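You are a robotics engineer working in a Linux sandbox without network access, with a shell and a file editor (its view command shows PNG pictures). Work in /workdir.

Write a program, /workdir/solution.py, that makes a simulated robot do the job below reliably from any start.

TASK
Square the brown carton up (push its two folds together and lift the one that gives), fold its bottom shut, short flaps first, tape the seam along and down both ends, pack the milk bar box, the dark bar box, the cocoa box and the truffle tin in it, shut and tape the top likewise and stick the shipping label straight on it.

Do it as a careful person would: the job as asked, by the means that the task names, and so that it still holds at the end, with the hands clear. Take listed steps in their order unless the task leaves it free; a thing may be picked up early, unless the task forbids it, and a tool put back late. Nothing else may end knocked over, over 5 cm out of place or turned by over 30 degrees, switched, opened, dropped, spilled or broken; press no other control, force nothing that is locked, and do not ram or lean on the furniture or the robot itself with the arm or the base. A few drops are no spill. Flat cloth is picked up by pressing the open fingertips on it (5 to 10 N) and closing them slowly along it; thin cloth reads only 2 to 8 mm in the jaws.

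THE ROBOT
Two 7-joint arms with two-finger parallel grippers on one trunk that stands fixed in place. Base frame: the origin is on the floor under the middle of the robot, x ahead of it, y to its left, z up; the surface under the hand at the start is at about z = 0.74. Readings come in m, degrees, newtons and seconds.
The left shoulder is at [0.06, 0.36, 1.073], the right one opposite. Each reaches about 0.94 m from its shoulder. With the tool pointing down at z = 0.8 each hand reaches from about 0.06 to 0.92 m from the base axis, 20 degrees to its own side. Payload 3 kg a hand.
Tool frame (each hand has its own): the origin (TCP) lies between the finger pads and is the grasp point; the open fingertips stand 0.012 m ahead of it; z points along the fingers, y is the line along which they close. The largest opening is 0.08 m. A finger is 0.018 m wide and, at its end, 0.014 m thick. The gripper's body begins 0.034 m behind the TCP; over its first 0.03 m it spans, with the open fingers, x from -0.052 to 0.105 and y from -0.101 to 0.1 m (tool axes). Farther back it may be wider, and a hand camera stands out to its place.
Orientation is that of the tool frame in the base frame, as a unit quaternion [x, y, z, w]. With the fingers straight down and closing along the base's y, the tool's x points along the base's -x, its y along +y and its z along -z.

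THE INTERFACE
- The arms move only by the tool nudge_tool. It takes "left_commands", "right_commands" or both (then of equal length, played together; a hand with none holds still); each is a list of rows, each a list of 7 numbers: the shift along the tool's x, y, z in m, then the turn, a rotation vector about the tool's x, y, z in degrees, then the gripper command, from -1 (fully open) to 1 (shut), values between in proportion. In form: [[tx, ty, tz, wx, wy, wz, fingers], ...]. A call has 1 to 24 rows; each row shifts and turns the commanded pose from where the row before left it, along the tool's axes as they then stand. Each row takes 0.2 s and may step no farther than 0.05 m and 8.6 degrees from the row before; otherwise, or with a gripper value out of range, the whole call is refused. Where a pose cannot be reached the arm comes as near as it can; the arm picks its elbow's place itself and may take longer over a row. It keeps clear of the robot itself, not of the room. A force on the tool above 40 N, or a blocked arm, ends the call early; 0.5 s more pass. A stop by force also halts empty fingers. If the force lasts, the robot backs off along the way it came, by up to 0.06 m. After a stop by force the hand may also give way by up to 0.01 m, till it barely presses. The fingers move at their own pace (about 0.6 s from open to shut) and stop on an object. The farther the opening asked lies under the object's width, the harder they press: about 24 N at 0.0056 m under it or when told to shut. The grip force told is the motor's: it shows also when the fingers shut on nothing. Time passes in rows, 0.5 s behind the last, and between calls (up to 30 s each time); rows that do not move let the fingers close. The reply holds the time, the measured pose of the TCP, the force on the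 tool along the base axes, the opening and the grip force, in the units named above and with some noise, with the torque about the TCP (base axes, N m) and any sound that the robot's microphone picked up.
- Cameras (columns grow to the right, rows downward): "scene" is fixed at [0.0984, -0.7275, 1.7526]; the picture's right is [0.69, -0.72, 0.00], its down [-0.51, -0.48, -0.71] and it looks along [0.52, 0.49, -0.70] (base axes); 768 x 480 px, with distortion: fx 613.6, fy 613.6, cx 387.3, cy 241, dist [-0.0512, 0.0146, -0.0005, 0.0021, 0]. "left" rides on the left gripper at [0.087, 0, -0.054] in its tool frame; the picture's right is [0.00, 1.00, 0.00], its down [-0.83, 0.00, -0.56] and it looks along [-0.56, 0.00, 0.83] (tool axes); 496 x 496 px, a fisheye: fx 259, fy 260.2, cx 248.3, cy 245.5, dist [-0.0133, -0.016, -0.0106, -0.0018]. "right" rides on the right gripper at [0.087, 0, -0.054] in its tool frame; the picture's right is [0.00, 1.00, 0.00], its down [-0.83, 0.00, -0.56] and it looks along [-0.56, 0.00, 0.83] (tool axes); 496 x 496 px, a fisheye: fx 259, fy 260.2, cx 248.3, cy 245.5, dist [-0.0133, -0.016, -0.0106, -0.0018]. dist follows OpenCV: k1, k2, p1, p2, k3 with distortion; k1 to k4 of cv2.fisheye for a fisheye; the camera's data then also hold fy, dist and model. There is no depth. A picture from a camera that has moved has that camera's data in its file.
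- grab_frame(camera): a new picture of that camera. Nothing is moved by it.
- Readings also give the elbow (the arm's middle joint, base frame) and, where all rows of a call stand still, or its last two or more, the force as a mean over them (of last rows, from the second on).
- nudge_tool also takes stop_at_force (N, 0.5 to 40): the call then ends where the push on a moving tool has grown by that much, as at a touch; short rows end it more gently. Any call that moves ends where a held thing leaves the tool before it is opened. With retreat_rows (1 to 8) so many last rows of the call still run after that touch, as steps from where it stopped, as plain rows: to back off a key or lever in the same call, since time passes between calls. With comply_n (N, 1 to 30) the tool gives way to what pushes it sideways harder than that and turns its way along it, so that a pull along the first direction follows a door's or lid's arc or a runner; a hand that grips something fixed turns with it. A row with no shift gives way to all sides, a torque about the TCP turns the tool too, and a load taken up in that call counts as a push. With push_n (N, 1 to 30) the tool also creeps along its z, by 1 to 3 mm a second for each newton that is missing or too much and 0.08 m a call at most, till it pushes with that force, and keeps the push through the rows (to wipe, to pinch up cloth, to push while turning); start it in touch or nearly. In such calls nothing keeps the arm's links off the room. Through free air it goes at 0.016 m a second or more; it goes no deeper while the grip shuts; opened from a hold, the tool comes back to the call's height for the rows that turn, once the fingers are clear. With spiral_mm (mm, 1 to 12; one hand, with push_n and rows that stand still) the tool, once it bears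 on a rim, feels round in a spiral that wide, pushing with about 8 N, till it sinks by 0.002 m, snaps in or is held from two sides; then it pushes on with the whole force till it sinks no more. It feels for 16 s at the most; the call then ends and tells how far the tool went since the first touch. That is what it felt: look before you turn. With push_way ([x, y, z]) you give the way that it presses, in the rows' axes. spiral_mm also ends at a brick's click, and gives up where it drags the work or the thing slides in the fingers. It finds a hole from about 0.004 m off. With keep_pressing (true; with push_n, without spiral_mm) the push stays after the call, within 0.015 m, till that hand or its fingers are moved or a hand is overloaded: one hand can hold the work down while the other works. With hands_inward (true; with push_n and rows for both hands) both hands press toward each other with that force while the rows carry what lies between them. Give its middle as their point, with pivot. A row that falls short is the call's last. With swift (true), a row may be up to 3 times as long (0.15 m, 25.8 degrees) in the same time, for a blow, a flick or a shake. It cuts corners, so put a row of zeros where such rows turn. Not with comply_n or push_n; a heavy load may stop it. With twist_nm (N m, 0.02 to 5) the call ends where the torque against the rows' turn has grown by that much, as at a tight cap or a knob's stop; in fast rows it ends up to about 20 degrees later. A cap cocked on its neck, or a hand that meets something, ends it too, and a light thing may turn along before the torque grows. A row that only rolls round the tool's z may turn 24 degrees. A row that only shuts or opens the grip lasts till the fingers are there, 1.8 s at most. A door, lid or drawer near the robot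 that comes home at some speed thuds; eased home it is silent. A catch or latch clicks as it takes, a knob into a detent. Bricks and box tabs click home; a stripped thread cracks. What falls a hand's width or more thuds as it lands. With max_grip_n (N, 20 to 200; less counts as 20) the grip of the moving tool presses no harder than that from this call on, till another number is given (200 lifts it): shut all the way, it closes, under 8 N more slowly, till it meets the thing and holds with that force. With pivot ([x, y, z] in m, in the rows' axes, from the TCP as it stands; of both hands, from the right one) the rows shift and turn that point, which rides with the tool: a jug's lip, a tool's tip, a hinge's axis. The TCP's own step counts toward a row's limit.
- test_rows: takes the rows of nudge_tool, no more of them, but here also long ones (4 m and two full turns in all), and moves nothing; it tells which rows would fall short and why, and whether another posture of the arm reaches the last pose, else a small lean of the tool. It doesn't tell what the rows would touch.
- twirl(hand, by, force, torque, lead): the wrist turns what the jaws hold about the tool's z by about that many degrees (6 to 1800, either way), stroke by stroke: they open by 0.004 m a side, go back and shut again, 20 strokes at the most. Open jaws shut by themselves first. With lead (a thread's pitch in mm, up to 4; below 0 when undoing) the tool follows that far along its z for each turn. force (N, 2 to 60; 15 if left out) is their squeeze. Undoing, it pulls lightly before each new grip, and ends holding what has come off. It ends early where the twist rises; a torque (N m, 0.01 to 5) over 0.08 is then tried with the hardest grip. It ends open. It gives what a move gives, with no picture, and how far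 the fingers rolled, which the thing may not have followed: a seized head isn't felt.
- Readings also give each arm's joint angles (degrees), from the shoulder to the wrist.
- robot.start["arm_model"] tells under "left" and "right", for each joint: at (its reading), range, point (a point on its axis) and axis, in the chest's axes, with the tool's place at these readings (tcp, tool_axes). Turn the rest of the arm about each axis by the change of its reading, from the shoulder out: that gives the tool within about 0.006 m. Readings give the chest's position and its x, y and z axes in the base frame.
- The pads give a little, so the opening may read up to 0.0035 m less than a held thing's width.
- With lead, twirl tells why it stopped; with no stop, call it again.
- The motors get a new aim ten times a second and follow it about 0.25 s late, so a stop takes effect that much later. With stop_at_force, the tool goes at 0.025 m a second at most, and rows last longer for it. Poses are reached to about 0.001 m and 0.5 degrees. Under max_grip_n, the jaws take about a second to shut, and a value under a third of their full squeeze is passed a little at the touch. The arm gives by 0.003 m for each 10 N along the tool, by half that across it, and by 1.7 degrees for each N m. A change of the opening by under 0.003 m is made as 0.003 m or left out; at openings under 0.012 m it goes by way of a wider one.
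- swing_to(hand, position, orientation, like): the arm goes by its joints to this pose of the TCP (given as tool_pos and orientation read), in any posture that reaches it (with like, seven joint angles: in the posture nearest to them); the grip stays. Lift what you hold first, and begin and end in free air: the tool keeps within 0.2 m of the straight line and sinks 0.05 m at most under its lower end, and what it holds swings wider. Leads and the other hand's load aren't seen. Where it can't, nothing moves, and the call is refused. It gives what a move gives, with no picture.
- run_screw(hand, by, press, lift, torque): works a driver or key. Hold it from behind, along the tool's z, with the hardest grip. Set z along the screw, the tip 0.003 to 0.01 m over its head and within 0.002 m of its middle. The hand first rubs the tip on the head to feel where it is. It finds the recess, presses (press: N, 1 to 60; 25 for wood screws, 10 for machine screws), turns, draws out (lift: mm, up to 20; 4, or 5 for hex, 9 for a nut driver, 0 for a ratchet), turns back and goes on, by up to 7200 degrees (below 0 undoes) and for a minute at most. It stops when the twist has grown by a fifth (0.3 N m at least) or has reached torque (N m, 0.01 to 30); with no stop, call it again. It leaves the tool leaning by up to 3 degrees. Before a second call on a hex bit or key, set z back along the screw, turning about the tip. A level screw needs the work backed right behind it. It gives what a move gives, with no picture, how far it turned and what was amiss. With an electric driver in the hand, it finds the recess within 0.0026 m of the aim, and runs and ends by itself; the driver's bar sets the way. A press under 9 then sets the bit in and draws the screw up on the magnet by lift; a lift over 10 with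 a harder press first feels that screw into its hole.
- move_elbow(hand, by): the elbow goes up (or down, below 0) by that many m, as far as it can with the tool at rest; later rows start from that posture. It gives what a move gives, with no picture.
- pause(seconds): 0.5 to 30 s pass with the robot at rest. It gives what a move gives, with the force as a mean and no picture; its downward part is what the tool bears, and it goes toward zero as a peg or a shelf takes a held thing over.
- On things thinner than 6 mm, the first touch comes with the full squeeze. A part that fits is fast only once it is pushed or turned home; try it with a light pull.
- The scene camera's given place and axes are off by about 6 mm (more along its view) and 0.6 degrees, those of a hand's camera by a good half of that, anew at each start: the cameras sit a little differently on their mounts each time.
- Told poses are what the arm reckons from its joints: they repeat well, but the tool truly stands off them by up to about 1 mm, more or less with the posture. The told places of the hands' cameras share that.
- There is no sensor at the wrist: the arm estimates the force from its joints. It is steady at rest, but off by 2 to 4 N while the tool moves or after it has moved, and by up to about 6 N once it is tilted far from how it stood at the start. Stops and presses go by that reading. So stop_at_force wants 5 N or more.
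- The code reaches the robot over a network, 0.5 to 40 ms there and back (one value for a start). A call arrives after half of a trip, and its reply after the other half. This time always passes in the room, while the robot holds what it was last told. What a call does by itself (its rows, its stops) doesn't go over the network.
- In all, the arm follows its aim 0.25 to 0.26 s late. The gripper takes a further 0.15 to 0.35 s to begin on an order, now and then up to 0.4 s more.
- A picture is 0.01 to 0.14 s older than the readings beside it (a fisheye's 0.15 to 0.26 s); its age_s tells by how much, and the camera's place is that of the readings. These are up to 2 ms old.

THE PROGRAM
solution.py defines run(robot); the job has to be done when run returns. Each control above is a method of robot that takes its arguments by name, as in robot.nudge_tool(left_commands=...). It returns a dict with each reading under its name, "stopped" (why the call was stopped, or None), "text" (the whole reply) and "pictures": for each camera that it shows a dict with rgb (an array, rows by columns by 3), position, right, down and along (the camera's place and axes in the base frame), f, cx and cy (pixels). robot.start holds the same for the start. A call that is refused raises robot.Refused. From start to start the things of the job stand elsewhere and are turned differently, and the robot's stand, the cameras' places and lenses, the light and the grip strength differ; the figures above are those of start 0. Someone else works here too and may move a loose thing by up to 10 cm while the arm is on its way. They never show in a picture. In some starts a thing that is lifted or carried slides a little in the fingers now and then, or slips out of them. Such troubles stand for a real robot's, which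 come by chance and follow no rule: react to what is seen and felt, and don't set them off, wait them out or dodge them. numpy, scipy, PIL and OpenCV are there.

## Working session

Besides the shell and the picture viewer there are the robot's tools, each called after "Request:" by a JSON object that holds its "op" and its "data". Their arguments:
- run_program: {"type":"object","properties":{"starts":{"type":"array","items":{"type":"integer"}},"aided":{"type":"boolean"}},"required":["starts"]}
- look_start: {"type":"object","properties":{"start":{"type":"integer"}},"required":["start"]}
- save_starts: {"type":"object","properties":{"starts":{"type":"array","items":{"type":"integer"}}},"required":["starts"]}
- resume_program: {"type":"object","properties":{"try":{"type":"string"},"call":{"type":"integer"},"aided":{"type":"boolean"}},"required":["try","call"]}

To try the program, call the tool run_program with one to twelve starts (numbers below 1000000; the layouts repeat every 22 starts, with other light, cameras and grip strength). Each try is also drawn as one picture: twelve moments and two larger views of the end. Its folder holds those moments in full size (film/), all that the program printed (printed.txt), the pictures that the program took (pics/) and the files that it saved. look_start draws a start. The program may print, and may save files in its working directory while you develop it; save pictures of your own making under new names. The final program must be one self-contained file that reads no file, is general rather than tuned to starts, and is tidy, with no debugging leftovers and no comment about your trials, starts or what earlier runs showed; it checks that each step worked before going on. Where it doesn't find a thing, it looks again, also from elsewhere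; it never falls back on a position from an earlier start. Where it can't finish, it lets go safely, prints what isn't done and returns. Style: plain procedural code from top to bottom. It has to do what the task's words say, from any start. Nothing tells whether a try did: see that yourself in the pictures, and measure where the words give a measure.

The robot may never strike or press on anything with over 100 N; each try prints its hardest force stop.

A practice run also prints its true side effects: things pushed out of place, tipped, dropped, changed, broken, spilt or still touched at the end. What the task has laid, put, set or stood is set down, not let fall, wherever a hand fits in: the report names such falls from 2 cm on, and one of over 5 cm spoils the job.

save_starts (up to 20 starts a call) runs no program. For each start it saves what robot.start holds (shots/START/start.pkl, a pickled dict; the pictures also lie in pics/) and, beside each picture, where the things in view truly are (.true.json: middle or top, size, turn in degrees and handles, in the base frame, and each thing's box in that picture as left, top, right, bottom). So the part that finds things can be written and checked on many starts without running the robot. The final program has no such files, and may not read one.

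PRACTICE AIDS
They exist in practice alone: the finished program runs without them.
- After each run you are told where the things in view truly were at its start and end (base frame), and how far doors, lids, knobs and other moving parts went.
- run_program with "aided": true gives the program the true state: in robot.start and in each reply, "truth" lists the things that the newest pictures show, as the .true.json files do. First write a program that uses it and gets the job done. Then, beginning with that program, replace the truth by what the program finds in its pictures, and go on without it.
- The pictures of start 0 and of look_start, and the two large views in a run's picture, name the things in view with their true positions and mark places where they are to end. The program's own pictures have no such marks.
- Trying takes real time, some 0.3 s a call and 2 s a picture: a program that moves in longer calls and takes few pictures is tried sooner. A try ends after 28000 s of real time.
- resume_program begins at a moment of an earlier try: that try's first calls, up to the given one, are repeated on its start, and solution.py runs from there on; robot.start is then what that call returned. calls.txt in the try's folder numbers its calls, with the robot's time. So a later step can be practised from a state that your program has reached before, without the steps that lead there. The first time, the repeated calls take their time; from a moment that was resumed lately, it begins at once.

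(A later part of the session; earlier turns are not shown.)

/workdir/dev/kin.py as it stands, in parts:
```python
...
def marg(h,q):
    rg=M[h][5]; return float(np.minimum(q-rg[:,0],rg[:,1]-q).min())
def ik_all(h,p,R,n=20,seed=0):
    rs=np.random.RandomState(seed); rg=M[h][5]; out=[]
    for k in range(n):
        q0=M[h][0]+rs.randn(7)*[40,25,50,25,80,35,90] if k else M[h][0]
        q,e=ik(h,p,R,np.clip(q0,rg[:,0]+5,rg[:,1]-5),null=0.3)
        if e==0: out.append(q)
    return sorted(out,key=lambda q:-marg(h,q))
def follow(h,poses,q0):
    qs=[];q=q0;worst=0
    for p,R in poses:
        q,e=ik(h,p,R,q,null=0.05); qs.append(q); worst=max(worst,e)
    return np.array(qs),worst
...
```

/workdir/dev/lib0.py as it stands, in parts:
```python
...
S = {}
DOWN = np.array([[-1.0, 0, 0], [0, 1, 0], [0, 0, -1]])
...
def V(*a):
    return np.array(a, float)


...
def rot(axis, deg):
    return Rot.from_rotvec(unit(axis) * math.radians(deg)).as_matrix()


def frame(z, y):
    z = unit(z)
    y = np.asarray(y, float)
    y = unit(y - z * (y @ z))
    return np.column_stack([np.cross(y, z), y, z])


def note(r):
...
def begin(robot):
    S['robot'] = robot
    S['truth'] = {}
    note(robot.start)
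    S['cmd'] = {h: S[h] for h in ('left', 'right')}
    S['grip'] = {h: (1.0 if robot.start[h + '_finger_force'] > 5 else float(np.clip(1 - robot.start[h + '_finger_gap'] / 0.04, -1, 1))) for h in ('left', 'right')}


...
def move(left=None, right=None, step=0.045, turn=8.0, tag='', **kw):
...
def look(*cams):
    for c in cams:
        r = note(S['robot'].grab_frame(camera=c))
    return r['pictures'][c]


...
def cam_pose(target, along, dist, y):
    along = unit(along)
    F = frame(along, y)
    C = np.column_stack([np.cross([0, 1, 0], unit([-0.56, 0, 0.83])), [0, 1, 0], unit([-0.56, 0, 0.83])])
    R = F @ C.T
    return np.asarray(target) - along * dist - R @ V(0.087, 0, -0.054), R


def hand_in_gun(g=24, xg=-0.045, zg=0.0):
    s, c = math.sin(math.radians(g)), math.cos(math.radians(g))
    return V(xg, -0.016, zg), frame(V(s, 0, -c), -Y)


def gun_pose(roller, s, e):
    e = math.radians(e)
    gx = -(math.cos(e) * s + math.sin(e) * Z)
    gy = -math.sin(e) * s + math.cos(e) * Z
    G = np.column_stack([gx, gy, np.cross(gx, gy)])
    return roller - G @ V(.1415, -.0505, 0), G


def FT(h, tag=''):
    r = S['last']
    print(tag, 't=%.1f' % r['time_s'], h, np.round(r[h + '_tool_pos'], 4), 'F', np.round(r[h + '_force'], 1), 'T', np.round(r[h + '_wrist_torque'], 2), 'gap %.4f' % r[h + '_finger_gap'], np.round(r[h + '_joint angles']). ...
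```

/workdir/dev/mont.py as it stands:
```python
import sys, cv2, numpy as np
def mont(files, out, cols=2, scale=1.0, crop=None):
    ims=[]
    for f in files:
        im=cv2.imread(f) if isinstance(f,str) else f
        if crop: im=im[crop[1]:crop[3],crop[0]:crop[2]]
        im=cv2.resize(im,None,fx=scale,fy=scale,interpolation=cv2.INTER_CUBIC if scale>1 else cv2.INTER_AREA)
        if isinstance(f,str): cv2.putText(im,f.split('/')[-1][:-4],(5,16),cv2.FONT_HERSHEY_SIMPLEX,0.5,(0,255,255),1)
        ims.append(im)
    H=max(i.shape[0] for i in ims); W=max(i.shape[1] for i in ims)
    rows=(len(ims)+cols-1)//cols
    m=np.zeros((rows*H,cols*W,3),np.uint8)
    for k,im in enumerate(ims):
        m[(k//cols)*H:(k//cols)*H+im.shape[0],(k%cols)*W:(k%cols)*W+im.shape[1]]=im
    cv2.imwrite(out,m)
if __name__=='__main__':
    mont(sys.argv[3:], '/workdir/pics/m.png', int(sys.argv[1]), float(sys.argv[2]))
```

Request:
{"op": "run_program", "data": {"starts": [11], "aided": true}}

```text
start 11: the program ran to its end; ended at 19 s after 14 calls; force stops 0; side effects: pk gun is still touched; picture: runs/012_start11/film.png
truly, at the start (base frame, m): brown carton middle [0.724, -0.2, 0.742], turned -84.0 degrees; milk bar box middle [0.609, 0.029, 0.758], turned 110.0 degrees; brown carton inside top [0.679, -0.204, 0.818], turned -84.0 degrees; dark bar box middle [0.73, 0.03, 0.758], turned 166.0 degrees; cocoa box middle [0.711, 0.191, 0.758], turned 106.0 degrees; truffle tin middle [0.608, 0.157, 0.758], turned -12.0 degrees; shipping label middle [0.909, 0.049, 0.815], turned -90.0 degrees; brown carton back bottom flap middle [0.65, -0.358, 0.751], turned to 0.0 degrees (shut 90.0, open 0.0); brown carton back wall middle [0.739, -0.349, 0.751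], turned to 178.0 degrees (shut 90.0, open 0.0); brown carton front bottom flap middle [0.635, -0.208, 0.742], turned to 0.0 degrees (shut 90.0, open 0.0); brown carton left bottom flap middle [0.636, -0.173, 0.748], turned to 0.0 degrees (shut 90.0, open 0.0); brown carton left wall middle [0.72, -0.165, 0.748], turned to 2.0 degrees (shut 90.0, open 0.0); brown carton back top flap middle [0.827, -0.34, 0.751], turned to 0.0 degrees (shut 90.0, open 0.0); brown carton front top flap middle [0.812, -0.191, 0.742], turned to 0.0 degrees (shut 90.0, open 0.0); brown carton left top flap middle [0.805, -0.156, 0.748], turned to 0.0 degrees (shut 90.0, open 0.0); red tape gun middle [0.819, -0.595, 0.769], turned -14.0 degrees
truly, at the end (base frame, m): brown carton middle [0.724, -0.2, 0.742], turned -84.0 degrees; milk bar box middle [0.609, 0.029, 0.758], turned 110.0 degrees; brown carton inside top [0.679, -0.204, 0.818], turned -84.0 degrees; dark bar box middle [0.73, 0.03, 0.758], turned 166.0 degrees; cocoa box middle [0.711, 0.191, 0.758], turned 106.0 degrees; truffle tin middle [0.608, 0.157, 0.758], turned -12.0 degrees; shipping label middle [0.909, 0.049, 0.815], turned -90.0 degrees; red tape gun middle [0.801, -0.339, 1.013], turned -5.0 degrees; brown carton left wall middle [0.72, -0.165, 0.748], turned to 2.0 degrees (shut 90.0, open 0.0); brown carton left bottom flap middle [0.636, -0.173, 0.748], turned to 0.0 degrees (shut 90.0, open 0.0); brown carton left top flap middle [0.805, -0.156, 0.748], turned to 0.0 degrees (shut 90.0, open 0.0); brown carton front bottom flap middle [0.635, -0.208, 0.742], turned to 0.0 degrees (shut 90.0, open 0.0); brown carton front top flap middle [0.812, -0.191, 0.742], turned to 0.0 degrees (shut 90.0, open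 0.0); brown carton back wall middle [0.739, -0.349, 0.751], turned to 178.0 degrees (shut 90.0, open 0.0); brown carton back bottom flap middle [0.65, -0.358, 0.751], turned to 0.0 degrees (shut 90.0, open 0.0); brown carton back top flap middle [0.827, -0.34, 0.751], turned to 0.0 degrees (shut 90.0, open 0.0)
truly, parts that move: brown carton back bottom flap turns from 90 (shut) to 0 (open) degrees: 0 at the start, 0 to 0 on the way, 0 at the end; brown carton back wall turns from 90 (shut) to 0 (open) degrees: 178 at the start, 178 to 178 on the way, 178 at the end; brown carton front bottom flap turns from 90 (shut) to 0 (open) degrees: 0 at the start, 0 to 0 on the way, 0 at the end; brown carton left bottom flap turns from 90 (shut) to 0 (open) degrees: 0 at the start, 0 to 0 on the way, 0 at the end; brown carton left wall turns from 90 (shut) to 0 (open) degrees: 2 at the start, 2 to 2 on the way, 2 at the end; brown carton back top flap turns from 90 (shut) to 0 (open) degrees: 0 at the start, 0 to 0 on the way, 0 at the end; brown carton front top flap turns from 90 (shut) to 0 (open) degrees: 0 at the start, 0 to 0 on the way, 0 at the end; brown carton left top flap turns from 90 (shut) to 0 (open) degrees: 0 at the start, 0 to 0 on the way, 0 at the end
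{'name': 'red tape gun', 'centre': [0.819, -0.595, 0.769], 'size': [0.307, 0.125, 0.058], 'yaw': -14.0, 'tilt': 0, 'foot_top_z': [0.74, 0.798], 'handles': [[0.725, -0.59, 0.769]]}
[ 0.9703 -0.2419  0.    ]
swing t=4.9 | l [0.5265 0.151  0.9871] F[ 0.3 -0.9  0.2] gap 0.0800/0 | r [ 0.7714 -0.5998  0.8892] F[ 1.8  1.8 -1.5] gap 0.0800/0
    q [-32.0, 40.2, 14.2, 97.3, -16.0, 20.1, -175.2]
down t=6.8 | l [0.5263 0.1511 0.9872] F[-0.2 -0.5  1.1] gap 0.0800/0 | r [ 0.7716 -0.5994  0.7694] F[ 0.8  0.6 -0.1] gap 0.0602/0
grip t=8.7 | l [0.5265 0.1509 0.9871] F[ 0.1 -0.8  0.1] gap 0.0800/0 | r [ 0.7715 -0.5996  0.7689] F[ 1.6  0.  -1. ] gap 0.0221/23
lift t=10.8 | l [0.5268 0.1508 0.987 ] F[ 0.4  0.3 -0.1] gap 0.0800/0 | r [ 0.7708 -0.5998  0.9177] F[-0.7 -2.  -4.5] gap 0.0221/23
 t=10.8 right [ 0.7708 -0.5998  0.9177] F [-0.7 -2.  -4.5] T [0.22 0.25 0.02] gap 0.0221 [-33, 37, 16, 97, -16, 24, -176] 
{'name': 'red tape gun', 'centre': [0.82, -0.594, 0.916], 'size': [0.307, 0.125, 0.058], 'yaw': -14.0, 'tilt': 2, 'foot_top_z': [0.88, 0.951], 'handles': [[0.725, -0.588, 0.92]]}
upright t=14.1 | l [0.5267 0.1508 0.9871] F[-0.5  0.3 -0.2] gap 0.0800/0 | r [ 0.7688 -0.3353  1.0525] F[-1.8 -0.2 -3.6] gap 0.0218/23
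 t=14.1 right [ 0.7688 -0.3353  1.0525] F [-1.8 -0.2 -3.6] T [ 0.23  0.19 -0.2 ] gap 0.0218 [-45, 36, 43, 96, 54, 58, -134] 
None t=17.3 | l [ 0.704  -0.1267  0.8601] F[0.8 0.  0.4] gap 0.0800/0 | r [ 0.7694 -0.3349  1.0517] F[-2.7  0.2 -4.5] gap 0.0218/23
    >> left hand out of reach, approached as far as the arm can: row 12 (row 12: the arm is stretched; short by 0.03 m and 7.0 degrees)
None t=18.0 | l [ 0.704  -0.1278  0.8553] F[-0.3 -0.3  0.1] gap 0.0800/0 | r [ 0.7695 -0.3347  1.0517] F[-2.7  0.3 -4.6] gap 0.0218/22
    >> left hand out of reach, approached as far as the arm can: row 1 (row 1: the arm is stretched; short by 0.04 m and 3.0 degrees)
press t=18.8 | l [ 0.7039 -0.128   0.8498] F[ 0.6 -0.7  0.1] gap 0.0800/0 | r [ 0.7694 -0.3348  1.0517] F[-2.7  0.3 -4.5] gap 0.0218/23
    >> left hand out of reach, approached as far as the arm can: row 1 (row 1: the arm is stretched; short by 0.031 m and 2.0 degrees)
{'name': 'red tape gun', 'centre': [0.801, -0.339, 1.013], 'size': [0.307, 0.125, 0.058], 'yaw': -5.0, 'tilt': 92, 'foot_top_z': [0.847, 1.18], 'handles': [[0.753, -0.334, 1.095]]}
```

```bash
cd /workdir/dev; ls ../runs/012_start11/pics/*.png; python3 mont.py 2 1.0 $(ls ../runs/012_start11/pics/*.png | tail -4)
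```

```text
../runs/012_start11/pics/000_left.png
../runs/012_start11/pics/000_right.png
../runs/012_start11/pics/000_scene.png
../runs/012_start11/pics/001_right.png
../runs/012_start11/pics/007_scene.png
../runs/012_start11/pics/008_right.png
../runs/012_start11/pics/014_scene.png
../runs/012_start11/pics/015_left.png
../runs/012_start11/pics/016_right.png
```

View /workdir/pics/m.png

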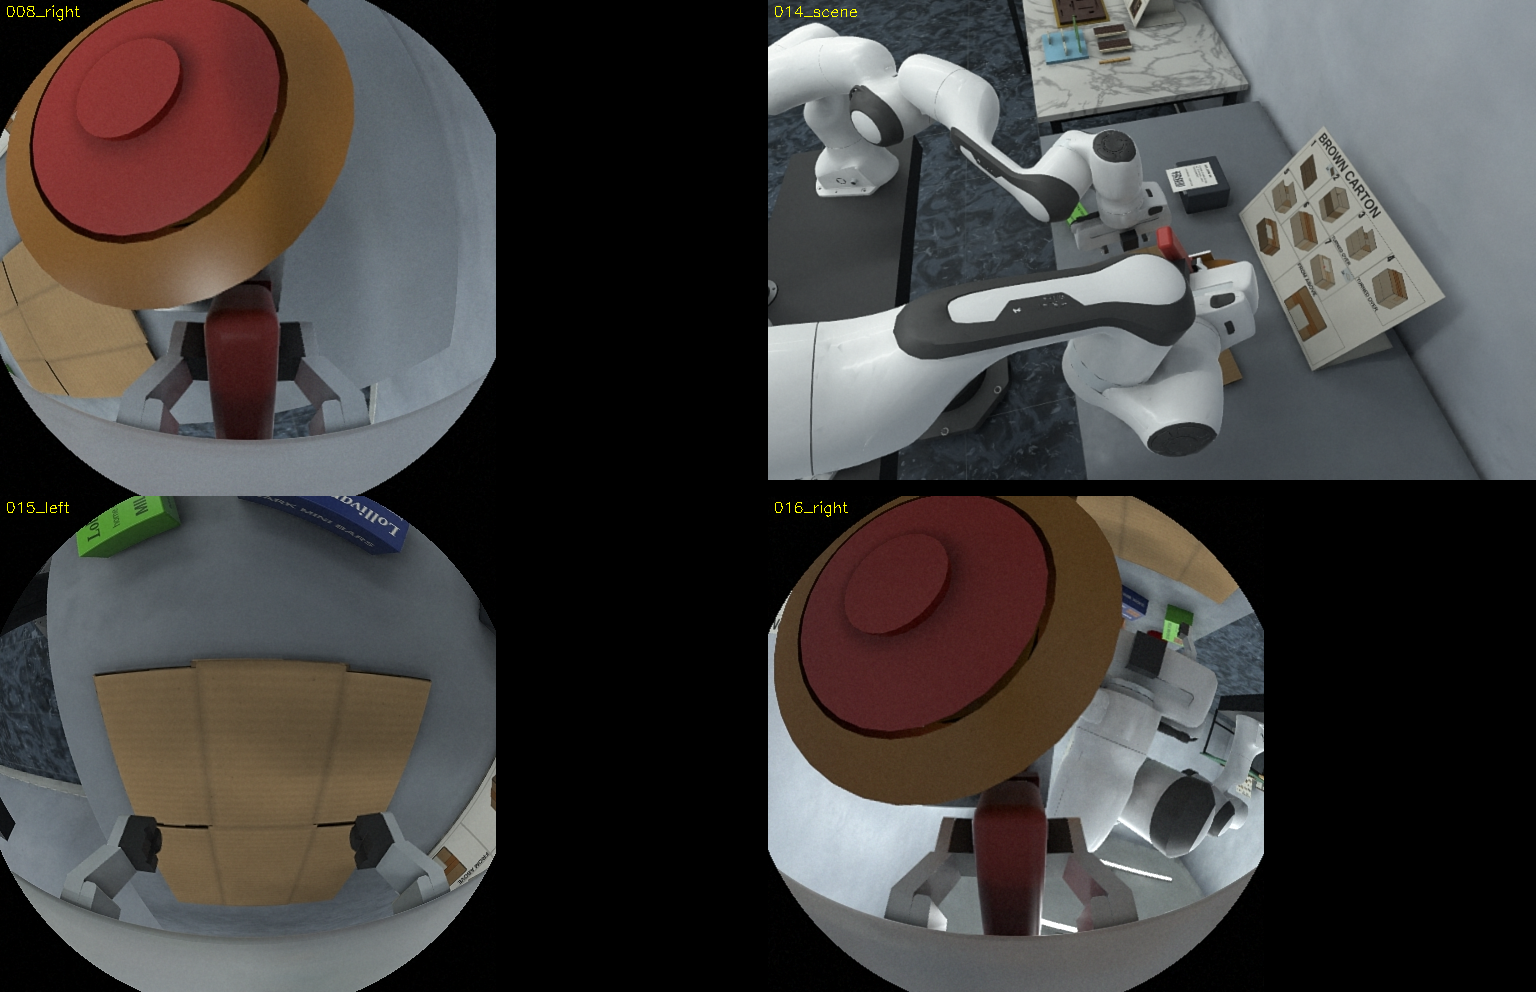

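```bash
cd /workdir/dev; cat > e10.py <<'E'

def run(robot):
    begin(robot)
    hp, hR = hand_in_gun()
    H = lambda o, G: (o + G @ hp, G @ hR)
    s = rot(Z, 170) @ X
    a = V(0.78, -0.36, 0.753 + 0.012)
    p, R = cam_pose(V(0.72, -0.36, 0.79), V(0.1, -1, -0.5), 0.2, X)
    print(p, R)
    move(left=[(V(0.66, -0.1, 0.95), R), (p, R)], right=[H(*gun_pose(a + Z * 0.02, s, 80))], tag='obs')
    look('left')
    robot.pause(seconds=0.5)
    move(right=[H(*gun_pose(a - Z * 0.02, s, 80))], stop_at_force=5, tag='touch')
    FT('right')
    look('left')
    z = S['right'][0][2] - H(*gun_pose(a, s, 80))[0][2]
    print('dz', z)
    a = a + Z * (z - 0.0015)
    for d in (0, 0.005, 0.01, 0.02, 0.04, 0.07, 0.1):
        move(right=[H(*gun_pose(a + s * d, s, 80))], step=0.005, tag=None)
        FT('right', 'd=%.3f' % d)
        if d in (0.02, 0.1): look('left')
    for e in (100, 120, 135, 145, 155):
        move(right=[H(*gun_pose(a + s * d, s, e))], turn=3, tag=None)
        FT('right', 'e=%d' % e)
        look('left')
E
cat lib0.py e10.py > ../solution.py; cat ../runs/012_start11/calls.txt
```

```text
1 0.0 s grab_frame
2 4.9 s swing_to
3 6.8 s nudge_tool
4 8.7 s nudge_tool
5 10.8 s nudge_tool
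6 10.8 s grab_frame
7 10.8 s grab_frame
8 14.1 s nudge_tool
9 17.3 s nudge_tool
10 18.0 s nudge_tool
11 18.8 s nudge_tool
12 18.8 s grab_frame
13 18.8 s grab_frame
14 18.8 s grab_frame
```

Request:
{"op": "resume_program", "data": {"try": "012_start11", "call": 8, "aided": true}}

```text
start 11: the program ran to its end; ended at 36 s after 24 calls; force stops 0; side effects: pk gun is still touched; picture: runs/013_start11/film.png
truly, at the start (base frame, m): brown carton middle [0.724, -0.2, 0.742], turned -84.0 degrees; milk bar box middle [0.609, 0.029, 0.758], turned 110.0 degrees; brown carton inside top [0.679, -0.204, 0.818], turned -84.0 degrees; dark bar box middle [0.73, 0.03, 0.758], turned 166.0 degrees; cocoa box middle [0.711, 0.191, 0.758], turned 106.0 degrees; truffle tin middle [0.608, 0.157, 0.758], turned -12.0 degrees; shipping label middle [0.909, 0.049, 0.815], turned -90.0 degrees; brown carton back bottom flap middle [0.65, -0.358, 0.751], turned to 0.0 degrees (shut 90.0, open 0.0); brown carton back wall middle [0.739, -0.349, 0.751], turned to 178.0 degrees (shut 90.0, open 0.0); brown carton front bottom flap middle [0.635, -0.208, 0.742], turned to 0.0 degrees (shut 90.0, open 0.0); brown carton left bottom flap middle [0.636, -0.173, 0.748], turned to 0.0 degrees (shut 90.0, open 0.0); brown carton left wall middle [0.72, -0.165, 0.748], turned to 2.0 degrees (shut 90.0, open 0.0); brown carton back top flap middle [0.827, -0.34, 0.751], turned to 0.0 degrees (shut 90.0, open 0.0); brown carton front top flap middle [0.812, -0.191, 0.742], turned to 0.0 degrees (shut 90.0, open 0.0); brown carton left top flap middle [0.805, -0.156, 0.748], turned to 0.0 degrees (shut 90.0, open 0.0); red tape gun middle [0.819, -0.595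, 0.769], turned -14.0 degrees
truly, at the end (base frame, m): milk bar box middle [0.609, 0.029, 0.758], turned 110.0 degrees; brown carton inside top [0.68, -0.207, 0.822], turned -84.0 degrees; shipping label middle [0.909, 0.049, 0.815], turned -90.0 degrees; red tape gun middle [0.799, -0.363, 0.846], turned 167.0 degrees; brown carton back top flap middle [0.827, -0.34, 0.749], turned to 0.0 degrees (shut 90.0, open 0.0); brown carton left wall middle [0.72, -0.165, 0.753], turned to 2.0 degrees (shut 90.0, open 0.0); brown carton back wall middle [0.739, -0.349, 0.749], turned to 178.0 degrees (shut 90.0, open 0.0); brown carton front bottom flap middle [0.635, -0.209, 0.746], turned to 0.0 degrees (shut 90.0, open 0.0); brown carton left bottom flap middle [0.636, -0.173, 0.753], turned to 0.0 degrees (shut 90.0, open 0.0); brown carton back bottom flap middle [0.65, -0.358, 0.749], turned to 0.3 degrees (shut 90.0, open 0.0); brown carton front top flap middle [0.812, -0.191, 0.746], turned to -0.0 degrees (shut 90.0, open 0.0); brown carton left top flap middle [0.805, -0.157, 0.753], turned to 0.0 degrees (shut 90.0, open 0.0); carton leaflet middle [1.114, -0.252, 0.873], turned -89.0 degrees; label feeder middle [0.935, 0.049, 0.777], turned -90.0 degrees
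truly, parts that move: brown carton back bottom flap turns from 90 (shut) to 0 (open) degrees: 0 at the start, 0 to 0.3 on the way, 0.3 at the end; brown carton back wall turns from 90 (shut) to 0 (open) degrees: 178 at the start, 178 to 178 on the way, 178 at the end; brown carton front bottom flap turns from 90 (shut) to 0 (open) degrees: 0 at the start, 0 to 0 on the way, 0 at the end; brown carton left bottom flap turns from 90 (shut) to 0 (open) degrees: 0 at the start, 0 to 0 on the way, 0 at the end; brown carton left wall turns from 90 (shut) to 0 (open) degrees: 2 at the start, 2 to 2 on the way, 2 at the end; brown carton back top flap turns from 90 (shut) to 0 (open) degrees: 0 at the start, 0 to 0 on the way, 0 at the end; brown carton front top flap turns from 90 (shut) to 0 (open) degrees: 0 at the start, 0 to 0 on the way, -0 at the end; brown carton left top flap turns from 90 (shut) to 0 (open) degrees: 0 at the start, 0 to 0 on the way, 0 at the end
 as much as was asked; the commanded pose now lies on the row's line, as far along as the tool got
dz -0.0002575080662858831
d=0.000 t=21.5 right [ 0.7817 -0.3605  0.9542] F [-3.   1.8  1.9] T [ 0.01 -0.02 -0.2 ] gap 0.0218 [-40, 48, 37, 88, 48, 60, -128] 
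d=0.005 t=22.4 right [ 0.7772 -0.3594  0.9544] F [-1.6  0.4  1.3] T [ 0.32 -0.36 -0.15] gap 0.0218 [-41, 47, 37, 89, 48, 60, -129] 
d=0.010 t=23.1 right [ 0.7719 -0.3589  0.9542] F [-0.5  1.9  2.7] T [ 0.12 -0.24 -0.29] gap 0.0218 [-42, 46, 38, 91, 48, 60, -130] 
d=0.020 t=24.0 right [ 0.7624 -0.3573  0.9544] F [-0.9  0.2  4.3] T [ 0.25 -0.21 -0.15] gap 0.0218 [-43, 45, 38, 93, 49, 59, -131] 
d=0.040 t=25.5 right [ 0.7422 -0.3536  0.9545] F [-1.  -1.1  3.4] T [ 0.31 -0.38 -0.27] gap 0.0218 [-45, 42, 39, 98, 51, 58, -133] 
d=0.070 t=27.2 right [ 0.7132 -0.3491  0.9547] F [-0.6 -0.8  5.6] T [ 0.25 -0.23 -0.04] gap 0.0218 [-48, 38, 41, 106, 54, 57, -136] 
d=0.100 t=29.1 right [ 0.6835 -0.3437  0.955 ] F [-0.9  2.5  3.8] T [-0.07 -0.16 -0.19] gap 0.0218 [-50, 33, 42, 112, 57, 57, -139] 
e=100 t=31.0 right [ 0.7468 -0.3544  0.9422] F [-4.8  0.6  1.5] T [ 0.    0.13 -0.28] gap 0.0221 [-40, 47, 34, 89, 45, 69, -110] 
e=120 t=32.9 right [ 0.8033 -0.3642  0.9083] F [-3.5 -0.2  0.6] T [ 0.1   0.22 -0.1 ] gap 0.0221 [-29, 69, 29, 53, 38, 87, -83] 
None t=34.3 | l [ 0.698 -0.244  0.891] F[-2.4  3.   1.8] gap 0.0800/0 | r [ 0.813 -0.367  0.894] F[-2.6  1.7  0.7] gap 0.0221/23
    >> right hand out of reach, approached as far as the arm can: row 3 (row 3: the arm is stretched; short by 0.006 m and 2.0 degrees)
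e=135 t=34.3 right [ 0.813 -0.367  0.894] F [-2.6  1.7  0.7] T [ 0.41  0.44 -0.26] gap 0.0221 [-23, 85, 29, 24, 37, 98, -72] 
None t=35.0 | l [ 0.6979 -0.2441  0.8913] F[-2.6  3.3  1.7] gap 0.0800/0 | r [ 0.8129 -0.3665  0.894 ] F[-4.8  0.7  0.9] gap 0.0221/22
    >> right hand out of reach, approached as far as the arm can: row 1 (row 1: the arm is stretched; short by 0.009 m and 3.0 degrees)
e=145 t=35.0 right [ 0.8129 -0.3665  0.894 ] F [-4.8  0.7  0.9] T [ 0.45  0.33 -0.33] gap 0.0221 [-23, 84, 29, 26, 37, 98, -72] 
None t=35.7 | l [ 0.698  -0.2441  0.8914] F[-2.4  3.4  1.6] gap 0.0800/0 | r [ 0.8129 -0.3666  0.894 ] F[-4.7  0.6  0.9] gap 0.0221/23
    >> right hand out of reach, approached as far as the arm can: row 1 (row 1: the arm is stretched; short by 0.01 m and 3.0 degrees)
e=155 t=35.7 right [ 0.8129 -0.3666  0.894 ] F [-4.7  0.6  0.9] T [ 0.43  0.31 -0.33] gap 0.0221 [-23, 84, 29, 26, 37, 98, -72]
```

```bash
cd /workdir/dev; cat mont.py; python3 mont.py 3 0.8 $(ls ../runs/013_start11/pics/*left.png | sed -n '2,7p')
```

```text
import sys, cv2, numpy as np
def mont(files, out, cols=2, scale=1.0, crop=None):
    ims=[]
    for f in files:
        im=cv2.imread(f) if isinstance(f,str) else f
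        if crop: im=im[crop[1]:crop[3],crop[0]:crop[2]]
        im=cv2.resize(im,None,fx=scale,fy=scale,interpolation=cv2.INTER_CUBIC if scale>1 else cv2.INTER_AREA)
        if isinstance(f,str): cv2.putText(im,f.split('/')[-1][:-4],(5,16),cv2.FONT_HERSHEY_SIMPLEX,0.5,(0,255,255),1)
        ims.append(im)
    H=max(i.shape[0] for i in ims); W=max(i.shape[1] for i in ims)
    rows=(len(ims)+cols-1)//cols
    m=np.zeros((rows*H,cols*W,3),np.uint8)
    for k,im in enumerate(ims):
        m[(k//cols)*H:(k//cols)*H+im.shape[0],(k%cols)*W:(k%cols)*W+im.shape[1]]=im
    cv2.imwrite(out,m)
if __name__=='__main__':
    mont(sys.argv[3:], '/workdir/pics/m.png', int(sys.argv[1]), float(sys.argv[2]))
```

View /workdir/pics/m.png

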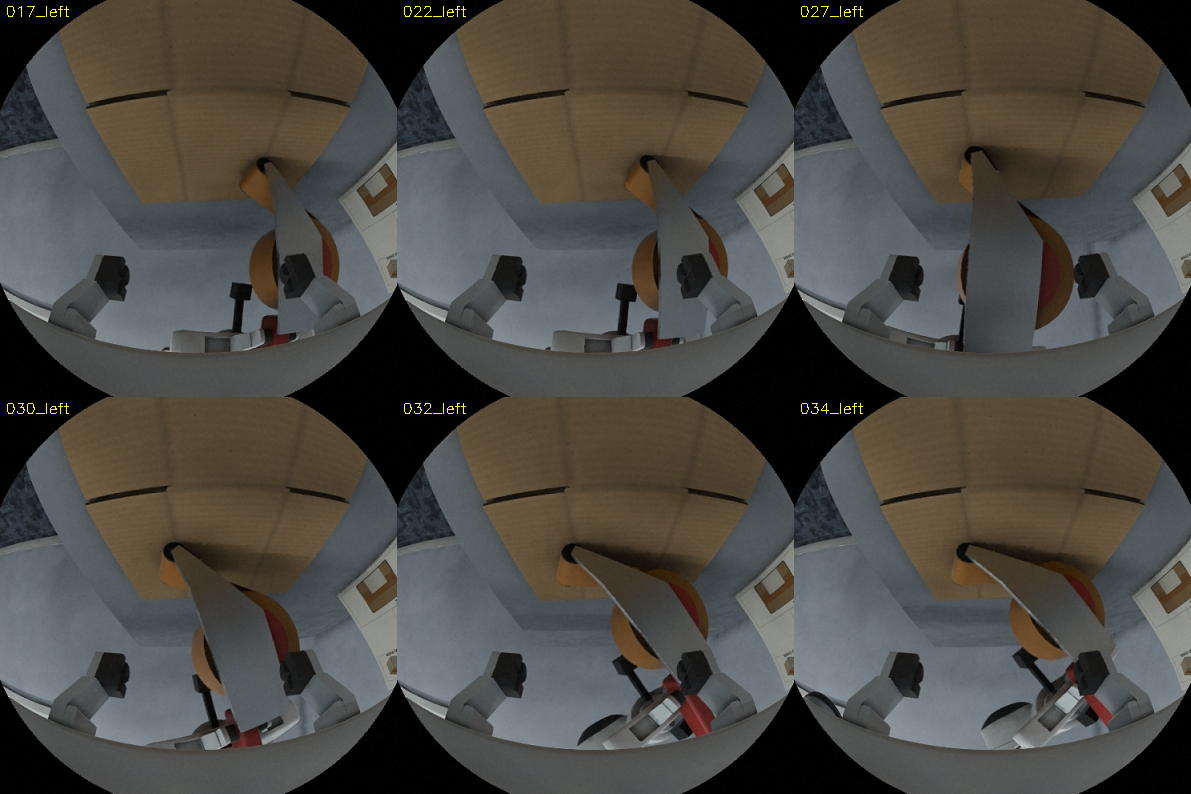

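```bash
cd /workdir/dev; python3 - <<'E'
import cv2,numpy as np
from mont import mont
fs=[('017',(330,205)),('027',(228,195)),('034',(218,195))]
ims=[]
for n,(x,y) in fs:
    im=cv2.imread('../runs/013_start11/pics/%s_left.png'%n)
    c=im[y-35:y+75,x-55:x+55][::-1,::-1]
    ims.append(np.clip(c.astype(float)*1.8,0,255).astype(np.uint8))
mont(ims,'/workdir/pics/m.png',3,3.6)
E
head -c 1800 ../runs/013_start11/printed.txt | tail -c 1300
```

```text
 gap 0.0218/23
    >> stopped in row 1 (right hand): the force on the tool changed by as much as was asked; the commanded pose now lies on the row's line, as far along as t
 t=20.8 right [ 0.7815 -0.3604  0.9544] F [-3.6  1.8 -2.6] T [ 0.02 -0.01 -0.24] gap 0.0218 [-40, 48, 37, 88, 48, 60, -129] stopped in row 1 (right hand): the force on the tool changed by as much as was asked; the commanded pose now lies on the row's line, as far along as the tool got
dz -0.0002575080662858831
d=0.000 t=21.5 right [ 0.7817 -0.3605  0.9542] F [-3.   1.8  1.9] T [ 0.01 -0.02 -0.2 ] gap 0.0218 [-40, 48, 37, 88, 48, 60, -128] 
d=0.005 t=22.4 right [ 0.7772 -0.3594  0.9544] F [-1.6  0.4  1.3] T [ 0.32 -0.36 -0.15] gap 0.0218 [-41, 47, 37, 89, 48, 60, -129] 
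d=0.010 t=23.1 right [ 0.7719 -0.3589  0.9542] F [-0.5  1.9  2.7] T [ 0.12 -0.24 -0.29] gap 0.0218 [-42, 46, 38, 91, 48, 60, -130] 
d=0.020 t=24.0 right [ 0.7624 -0.3573  0.9544] F [-0.9  0.2  4.3] T [ 0.25 -0.21 -0.15] gap 0.0218 [-43, 45, 38, 93, 49, 59, -131] 
d=0.040 t=25.5 right [ 0.7422 -0.3536  0.9545] F [-1.  -1.1  3.4] T [ 0.31 -0.38 -0.27] gap 0.0218 [-45, 42, 39, 98, 51, 58, -133] 
d=0.070 t=27.2 right [ 0.7132 -0.3491  0.9547] F [-0.6 -0.8  5.6] T [ 0.25 -0.23 -0.04] gap 0.0218 [-48, 38, 41, 106, 54, 57, -136] 
d=0.100 t=29.1 right [
```

View /workdir/pics/m.png

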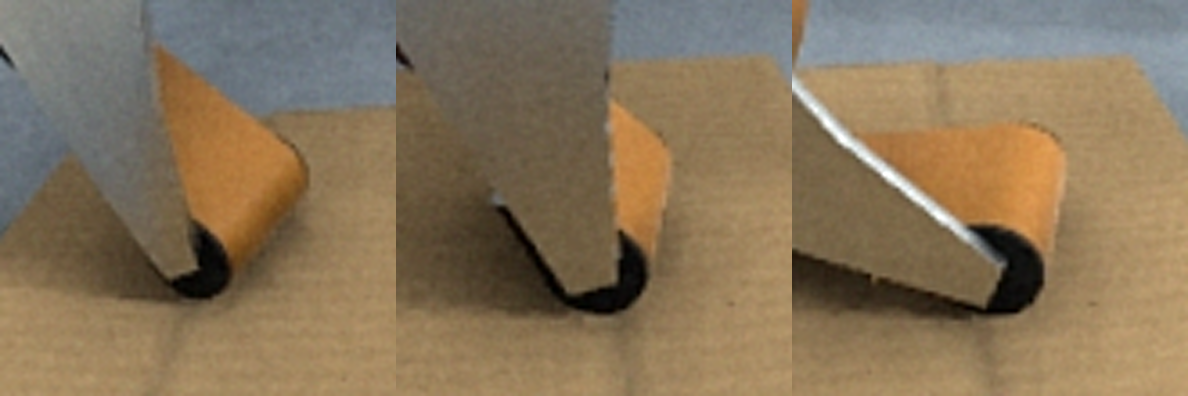

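```bash
cd /workdir/dev; cat >> kin.py <<'E'
def interp(a,b,n=8):
    rv_=Rot.from_matrix(a[1].T@b[1]).as_rotvec()
    return [(a[0]+(b[0]-a[0])*k/n,a[1]@Rot.from_rotvec(rv_*k/n).as_matrix()) for k in range(1,n+1)]
def check(h,P,n=10,m=8,q0=None):
    path=[P[0]]
    for a,b in zip(P,P[1:]): path+=interp(a,b,m)
    best=None
    for q in ([np.array(q0,float)] if q0 is not None else ik_all(h,*P[0],n=n)[:4]):
        qs,w=follow(h,path,q)
        mm=min(marg(h,x) for x in qs); jump=np.abs(np.diff(qs,axis=0)).max() if len(qs)>1 else 0
        if best is None or (w>0,jump>35,-mm)<best[0]: best=((w>0,jump>35,-mm),w,mm,jump,qs)
    if best is None: return 'none'
    return 'w%.3f m%.0f j%.0f %s %s'%(best[1],best[2],best[3],np.round(best[4][0]).astype(int).tolist(),np.round(best[4][-1]).astype(int).tolist())
E
sed -i "/^if __name__=='__main__':/,/^    print(fk('left'/d" kin.py
cat > k2.py <<'E'
from lib0 import *
from kin import *
for h in ('right','left'):
 for psi in ((0,15,30,45) if h=='right' else (0,-20)):
  for sg in (1,-1):
    G=rot(Z,psi); c=V(.68,-.27,.855)
    p=c-G[:,0]*.112; R=frame(G[:,0],sg*Z)
    Q=rot(G[:,1],90)
    P=[(p-G[:,0]*.05,R),(p,R),(V(.62,-.27,.97),rot(G[:,1],45)@R),(V(.70,-.27,1.0),Q@R)]
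    print(h,psi,sg,check(h,P))
E
python3 k2.py
```

```text
right 0 1 w0.094 m3 j127 [84, 41, -48, 156, -142, 75, -63] [-54, 81, 100, 103, -81, 97, -206]
right 0 -1 w0.331 m3 j108 [-78, 75, 54, 157, 148, 83, 28] [-5, 28, 18, 98, 161, -30, 114]
right 15 1 w0.331 m3 j105 [92, 69, -54, 158, -149, 83, -33] [21, 28, -18, 98, -161, -30, -113]
right 15 -1 w0.158 m3 j122 [-75, 49, 53, 156, 141, 71, 56] [-5, 28, 18, 98, 161, -30, 99]
right 30 1 w0.000 m23 j30 [-37, 27, 18, 151, 129, 82, -93] [4, 21, 4, 101, -2, 58, 69]
right 30 -1 w0.158 m3 j17 [-57, 33, 35, 150, 124, 73, 82] [-5, 28, 18, 98, 161, -30, 84]
right 45 1 w0.000 m35 j18 [-35, 31, 10, 139, 107, 82, -81] [-1, 21, 10, 101, -4, 58, 56]
right 45 -1 w0.158 m3 j23 [-45, 32, 19, 138, 105, 77, 98] [-5, 28, 18, 98, 161, -30, 69]
left 0 1 w0.088 m24 j29 [76, 61, -13, 79, -99, 68, 53] [45, 65, 0, 30, 0, 80, -45]
left 0 -1 w0.091 m3 j29 [71, 60, -7, 79, -103, 71, -127] [24, 84, 97, 35, -95, 91, -206]
left -20 1 w0.085 m11 j26 [67, 48, -9, 102, -133, 63, 73] [45, 72, 0, 17, 0, 85, -65]
left -20 -1 w0.151 m3 j41 [78, 50, -21, 101, -128, 58, -103] [11, 83, 95, 52, -94, 88, -206]
```

```bash
cd /workdir/dev
cat >> lib0.py <<'E'


def fold_poses(c, yaw, a, tau, below=0.012, off=0.0):
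    """hands at the two folds; c = front wall centre on the table when tau = 0"""
    G = rot(Z, yaw)
    a, tau = math.radians(a), math.radians(tau)
    t = 0.0036
    p0 = V(-0.11, t * max(math.cos(tau), math.cos(math.pi - a + tau) * -1 if tau > 0.3 else 0))
    p1 = p0 + 0.22 * V(math.cos(tau), math.sin(tau))
    p2 = p0 + 0.15 * V(-math.cos(a - tau), math.sin(a - tau))
    o = t * max(math.sin(a - tau), math.sin(tau)) + off
    out = []
    for sg, u, w in ((1, p1[0] + o, p1[1] - t + 0.001), (-1, p2[0] - o, max(0.001, p2[1] - below))):
        R = frame(-Z, sg * G[:, 0])
        out.append((c + G[:, 1] * u + Z * w - R @ V(-0.009, 0, 0.012), R))
    return out


def both(ps, **kw):
    return move(left=[p[0] for p in ps], right=[p[1] for p in ps], **kw)


def fine(a, b, step=0.03, turn=6.0):
    n = 1
    for (p, R), (q, Q) in zip(a, b):
        n = max(n, math.ceil(np.linalg.norm(p - q) / step), math.ceil(Rot.from_matrix(R.T @ Q).magnitude() / math.radians(turn)))
    return [[(p + (q - p) * k / n, R @ Rot.from_rotvec(Rot.from_matrix(R.T @ Q).as_rotvec() * k / n).as_matrix()) for (p, R), (q, Q) in zip(a, b)] for k in range(1, n + 1)]


def angles(tag=''):
    fresh = S.get('fresh', [])
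    sh = lambda n: ''.join('K' if w == 'back' else w[0].upper() for w in n.split()[2:4])
    print(tag, 'ANG', ' '.join('%s=%.0f' % (sh(n), t['now']) for n, t in sorted(S['truth'].items()) if 'now' in t and n in fresh),
          [(S['truth'][n]['centre'], S['truth'][n]['yaw'], S['truth'][n]['tilt']) for n in ('brown carton', 'red tape gun') if n in fresh])


def say(tag, r=None):
    r = r or S['last']
    o = '%s t=%.0f' % (tag, r['time_s'])
    for h in ('left', 'right'):
        o += ' |%s %s F%s g%.1f' % (h[0], ' '.join('%.3f' % a for a in r[h + '_tool_pos']), np.round(r[h + '_force']).astype(int).tolist(), r[h + '_finger_gap'] * 1000)
    print(o)
    for l in r['text'].split('\n'):
        if not l.startswith(('time_s', 'left_', 'right_', 'chest', 'left joints allow', 'right joints allow')):
            print('    >>', l[:170])
E
cat > e11.py <<'E'

def run(robot):
    begin(robot)
    T = S['truth']['brown carton']
    c = V(*T['centre']); c[2] = 0.74
    yaw = T['yaw'] + 90
    c1, yaw1 = V(0.655, -0.215, 0.74), 0
    def press(c, yaw, z):
        G = rot(Z, yaw); return c - G[:, 1] * 0.075 + Z * (z + 0.012), G @ DOWN
    move(right=[press(c, yaw, 0.05), press(c, yaw, 0.02)], tag=None)
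    move(right=[press(c, yaw, 0.0)], stop_at_force=6, tag='touch')
    z = S['right'][0][2] - 0.752 - 0.003
    move(right=[press(c, yaw, z)], tag='press')
    move(right=[press(c1, yaw1, z)], step=0.01, turn=2, tag='drag')
    move(right=[press(c1, yaw1, 0.06)], tag=None)
    look('scene'); angles()
    T = S['truth']['brown carton']
    c = V(*T['centre']); c[2] = 0.74
    yaw = T['yaw'] + 90
    up = lambda ps, z: [(p + Z * z, R) for p, R in ps]
    P = fold_poses(c, yaw, 0, 0, off=0.011)
    both([up(P, 0.08)], tag=None)
    both([P, fold_poses(c, yaw, 0, 0)], step=0.02, tag='in')
    RR = S['cmd']['right'][1]
    way = [float(a) for a in RR.T @ rot(Z, yaw) @ Y]
    for F, dz, n in ((15, 0, 4), (28, 0, 6), (28, 0.012, 10), (18, 0.02, 10), (10, 0.02, 10)):
        d = RR.T @ Z * dz / n
        note(robot.nudge_tool(right_commands=[[*map(float, d), 0, 0, 0, -1]] * n, push_n=F, push_way=way))
    say('push')
    look('scene'); angles()
    p, R = S['right']
    S['cmd']['right'] = (p + rot(Z, yaw) @ Y * 0.003, RR)
    both([fold_poses(c, yaw, a, max(0, a - 47)) for a in np.linspace(24, 96, 25)[1:]], tag='96')
    look('scene'); angles()
    c2, yaw2 = V(0.68, -0.22, 0.74), 30
    both([fold_poses(c + (c2 - c) * k + Z * 0.004, yaw + (yaw2 - yaw) * k, 96, 49) for k in np.linspace(0, 1, 10)], tag='yaw')
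    look('scene'); angles()
    both([fold_poses(c2, yaw2, a, max(0, a - 49)) for a in np.linspace(96, 70, 10)], tag='70')
    look('scene'); angles()
    both([fold_poses(c2, yaw2, a, max(0, a - 49)) for a in np.linspace(70, 45, 10)], tag='45')
    look('scene'); angles()
    P = fold_poses(c2, yaw2, 40, 0, off=0.015)
    both([P], tag=None)
    both([up(P, 0.15)], tag='up')
    look('scene'); angles()
    robot.pause(seconds=10)
    look('scene'); angles()
E
cat lib0.py e11.py > ../solution.py
```

```text
(no output)
```

Request:
{"op": "run_program", "data": {"starts": [11], "aided": true}}

```text
start 11: the program ran to its end; ended at 46 s after 27 calls; force stops 2, the hardest at 43 N; side effects: none; picture: runs/014_start11/film.png
truly, at the start (base frame, m): brown carton middle [0.724, -0.2, 0.742], turned -84.0 degrees; milk bar box middle [0.609, 0.029, 0.758], turned 110.0 degrees; brown carton inside top [0.679, -0.204, 0.818], turned -84.0 degrees; dark bar box middle [0.73, 0.03, 0.758], turned 166.0 degrees; cocoa box middle [0.711, 0.191, 0.758], turned 106.0 degrees; truffle tin middle [0.608, 0.157, 0.758], turned -12.0 degrees; shipping label middle [0.909, 0.049, 0.815], turned -90.0 degrees; brown carton back bottom flap middle [0.65, -0.358, 0.751], turned to 0.0 degrees (shut 90.0, open 0.0); brown carton back wall middle [0.739, -0.349, 0.751], turned to 178.0 degrees (shut 90.0, open 0.0); brown carton front bottom flap middle [0.635, -0.208, 0.742], turned to 0.0 degrees (shut 90.0, open 0.0); brown carton left bottom flap middle [0.636, -0.173, 0.748], turned to 0.0 degrees (shut 90.0, open 0.0); brown carton left wall middle [0.72, -0.165, 0.748], turned to 2.0 degrees (shut 90.0, open 0.0); brown carton back top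 flap middle [0.827, -0.34, 0.751], turned to 0.0 degrees (shut 90.0, open 0.0); brown carton front top flap middle [0.812, -0.191, 0.742], turned to 0.0 degrees (shut 90.0, open 0.0); brown carton left top flap middle [0.805, -0.156, 0.748], turned to 0.0 degrees (shut 90.0, open 0.0); red tape gun middle [0.819, -0.595, 0.769], turned -14.0 degrees
truly, at the end (base frame, m): brown carton middle [0.656, -0.185, 0.742], turned -90.0 degrees; milk bar box middle [0.609, 0.029, 0.758], turned 110.0 degrees; brown carton inside top [0.612, -0.185, 0.818], turned -90.0 degrees; dark bar box middle [0.73, 0.03, 0.758], turned 166.0 degrees; cocoa box middle [0.711, 0.191, 0.758], turned 106.0 degrees; truffle tin middle [0.608, 0.157, 0.758], turned -12.0 degrees; shipping label middle [0.909, 0.049, 0.815], turned -90.0 degrees; brown carton left bottom flap middle [0.571, -0.15, 0.748], turned to 0.4 degrees (shut 90.0, open 0.0); brown carton left wall middle [0.656, -0.15, 0.748], turned to 2.0 degrees (shut 90.0, open 0.0); brown carton front bottom flap middle [0.567, -0.185, 0.742], turned to 0.0 degrees (shut 90.0, open 0.0); brown carton left top flap middle [0.741, -0.15, 0.748], turned to -0.1 degrees (shut 90.0, open 0.0); brown carton front top flap middle [0.745, -0.185, 0.742], turned to 0.4 degrees (shut 90.0, open 0.0); brown carton back top flap middle [0.745, -0.335, 0.751], turned to 0.2 degrees (shut 90.0, open 0.0); red tape gun middle [0.819, -0.595, 0.769], turned -14.0 degrees; brown carton back wall middle [0.656, -0.335, 0.751], turned to 178.0 degrees (shut 90.0, open 0.0); brown carton back bottom flap middle [0.567, -0.335, 0.751], turned to 0.4 degrees (shut 90.0, open 0.0)
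truly, parts that move: brown carton back bottom flap turns from 90 (shut) to 0 (open) degrees: 0 at the start, 0 to 0.5 on the way, 0.4 at the end; brown carton back wall turns from 90 (shut) to 0 (open) degrees: 178 at the start, 177.8 to 178 on the way, 178 at the end; brown carton front bottom flap turns from 90 (shut) to 0 (open) degrees: 0 at the start, 0 to 0.5 on the way, 0 at the end; brown carton left bottom flap turns from 90 (shut) to 0 (open) degrees: 0 at the start, -0.1 to 0.4 on the way, 0.4 at the end; brown carton left wall turns from 90 (shut) to 0 (open) degrees: 2 at the start, 2 to 2.3 on the way, 2 at the end; brown carton back top flap turns from 90 (shut) to 0 (open) degrees: 0 at the start, 0 to 0.2 on the way, 0.2 at the end; brown carton front top flap turns from 90 (shut) to 0 (open) degrees: 0 at the start, 0 to 0.4 on the way, 0.4 at the end; brown carton left top flap turns from 90 (shut) to 0 (open) degrees: 0 at the start, -0.1 to 0 on the way, -0.1 at the end
 on the tool changed by as much as was asked; the commanded pose now lies on the row's line, as far along as the tool got
press t=4 |l 0.526 0.151 0.987 F[0, 0, 0] g80.0 |r 0.732 -0.274 0.766 F[2, 1, 4] g79.7
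drag t=6 |l 0.526 0.151 0.987 F[0, -1, 0] g80.0 |r 0.655 -0.290 0.765 F[3, 1, 5] g80.0
 ANG KB=0 KT=0 KW=178 FB=0 FT=0 LB=0 LT=0 LW=2 [([0.66, -0.214, 0.742], -90.0, 0), ([0.819, -0.595, 0.769], -14.0, 0)]
in t=12 |l 0.661 -0.086 0.755 F[0, -2, 0] g80.0 |r 0.659 -0.493 0.753 F[-2, 0, 1] g80.0
    >> stops so far: 1, the hardest at 40 N
    >> stopped in row 5 (right hand): the force on the tool passed its limit at 40 N (the readings are from after the stop); the commanded pose is now the measured one
push t=22 |l 0.663 -0.079 0.755 F[0, 11, 3] g80.0 |r 0.660 -0.463 0.806 F[-2, -11, -1] g80.0
    >> stops so far: 1, the hardest at 40 N
 ANG KB=0 KT=0 KW=178 FB=0 FT=0 LB=0 LT=0 LW=2 [([0.663, -0.197, 0.756], -90.0, 8), ([0.819, -0.595, 0.769], -14.0, 0)]
96 t=25 |l 0.665 -0.077 0.793 F[0, 0, 1] g80.0 |r 0.659 -0.456 0.857 F[0, -2, 0] g80.0
    >> stops so far: 2, the hardest at 43 N
    >> stopped in row 14 (left hand): the force on the tool passed its limit at 43 N (the readings are from after the stop); the commanded pose is now the measured one
 ANG KB=0 KW=178 FB=0 FT=0 LB=-0 LT=-0 LW=2 RB=-0 RW=2 [([0.663, -0.197, 0.742], -90.0, 0)]
yaw t=28 |l 0.657 -0.179 0.920 F[0, -1, 0] g80.0 |r 0.792 -0.415 0.857 F[2, 0, -1] g80.0
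    >> stops so far: 2, the hardest at 43 N
 ANG KT=0 KW=178 FB=0 FT=0 LB=-0 LT=-0 LW=2 RW=2 [([0.663, -0.197, 0.742], -90.0, 0), ([0.819, -0.595, 0.769], -14.0, 0)]
70 t=31 |l 0.627 -0.127 0.830 F[-1, -1, 0] g80.0 |r 0.790 -0.412 0.857 F[2, 1, 0] g80.0
    >> stops so far: 2, the hardest at 43 N
 ANG KT=0 KW=178 FB=0 FT=0 LB=-0 LT=-0 LW=2 RW=2 [([0.663, -0.197, 0.742], -90.0, 0), ([0.819, -0.595, 0.769], -14.0, 0)]
45 t=34 |l 0.621 -0.115 0.760 F[-2, 4, 13] g80.0 |r 0.794 -0.418 0.851 F[0, 1, 0] g80.0
    >> stops so far: 2, the hardest at 43 N
 ANG KB=0 KT=0 KW=178 FB=-0 FT=0 LB=0 LT=-0 LW=2 [([0.664, -0.198, 0.742], -90.0, 0), ([0.819, -0.595, 0.769], -14.0, 0)]
up t=36 |l 0.613 -0.101 0.902 F[1, 0, -2] g80.0 |r 0.805 -0.439 0.989 F[0, 0, -2] g80.0
    >> stops so far: 2, the hardest at 43 N
 ANG KB=0 KT=0 KW=178 FB=0 FT=0 LB=0 LT=-0 LW=2 [([0.656, -0.185, 0.742], -90.0, 0), ([0.819, -0.595, 0.769], -14.0, 0)]
 ANG KB=0 KT=0 KW=178 FB=0 FT=0 LB=0 LT=-0 LW=2 [([0.656, -0.185, 0.742], -90.0, 0), ([0.819, -0.595, 0.769], -14.0, 0)]
```

```bash
cd /workdir/dev; python3 - <<'E'
s=open('e11.py').read()
a=s.index("    both([up(P, 0.08)]"); b=s.index("    both([fold_poses(c, yaw, a, max(0, a - 47))")
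s=s[:a]+'''    both([up(P, 0.08), up(P, 0.008)], tag=None)
    low = lambda ps: [(ps[0][0] - Z * 0.0007, ps[0][1]), (ps[1][0] + Z * 0.001, ps[1][1])]
    both([low(P), low(fold_poses(c, yaw, 0, 0))], step=0.003, tag='in')
    e2 = rot(Z, yaw) @ Y
    (pl, RL), (pr, RR) = low(fold_poses(c, yaw, 0, 0))
    for d in (0.005, 0.008):
        both([[(pl - e2 * d, RL), (pr + e2 * d, RR)]], step=0.002, tag='squeeze')
    for h in (0.012, 0.03, 0.052):
        both([[(pl - e2 * d, RL), (pr + e2 * d + Z * h, RR)]], step=0.002, tag='lift')
        look('scene'); angles()
'''+s[b:]
s=s.replace("np.linspace(24, 96, 25)[1:]","np.linspace(24, 96, 25)")
open('e11.py','w').write(s)
E
cat lib0.py e11.py > ../solution.py
```

```text
(no output)
```

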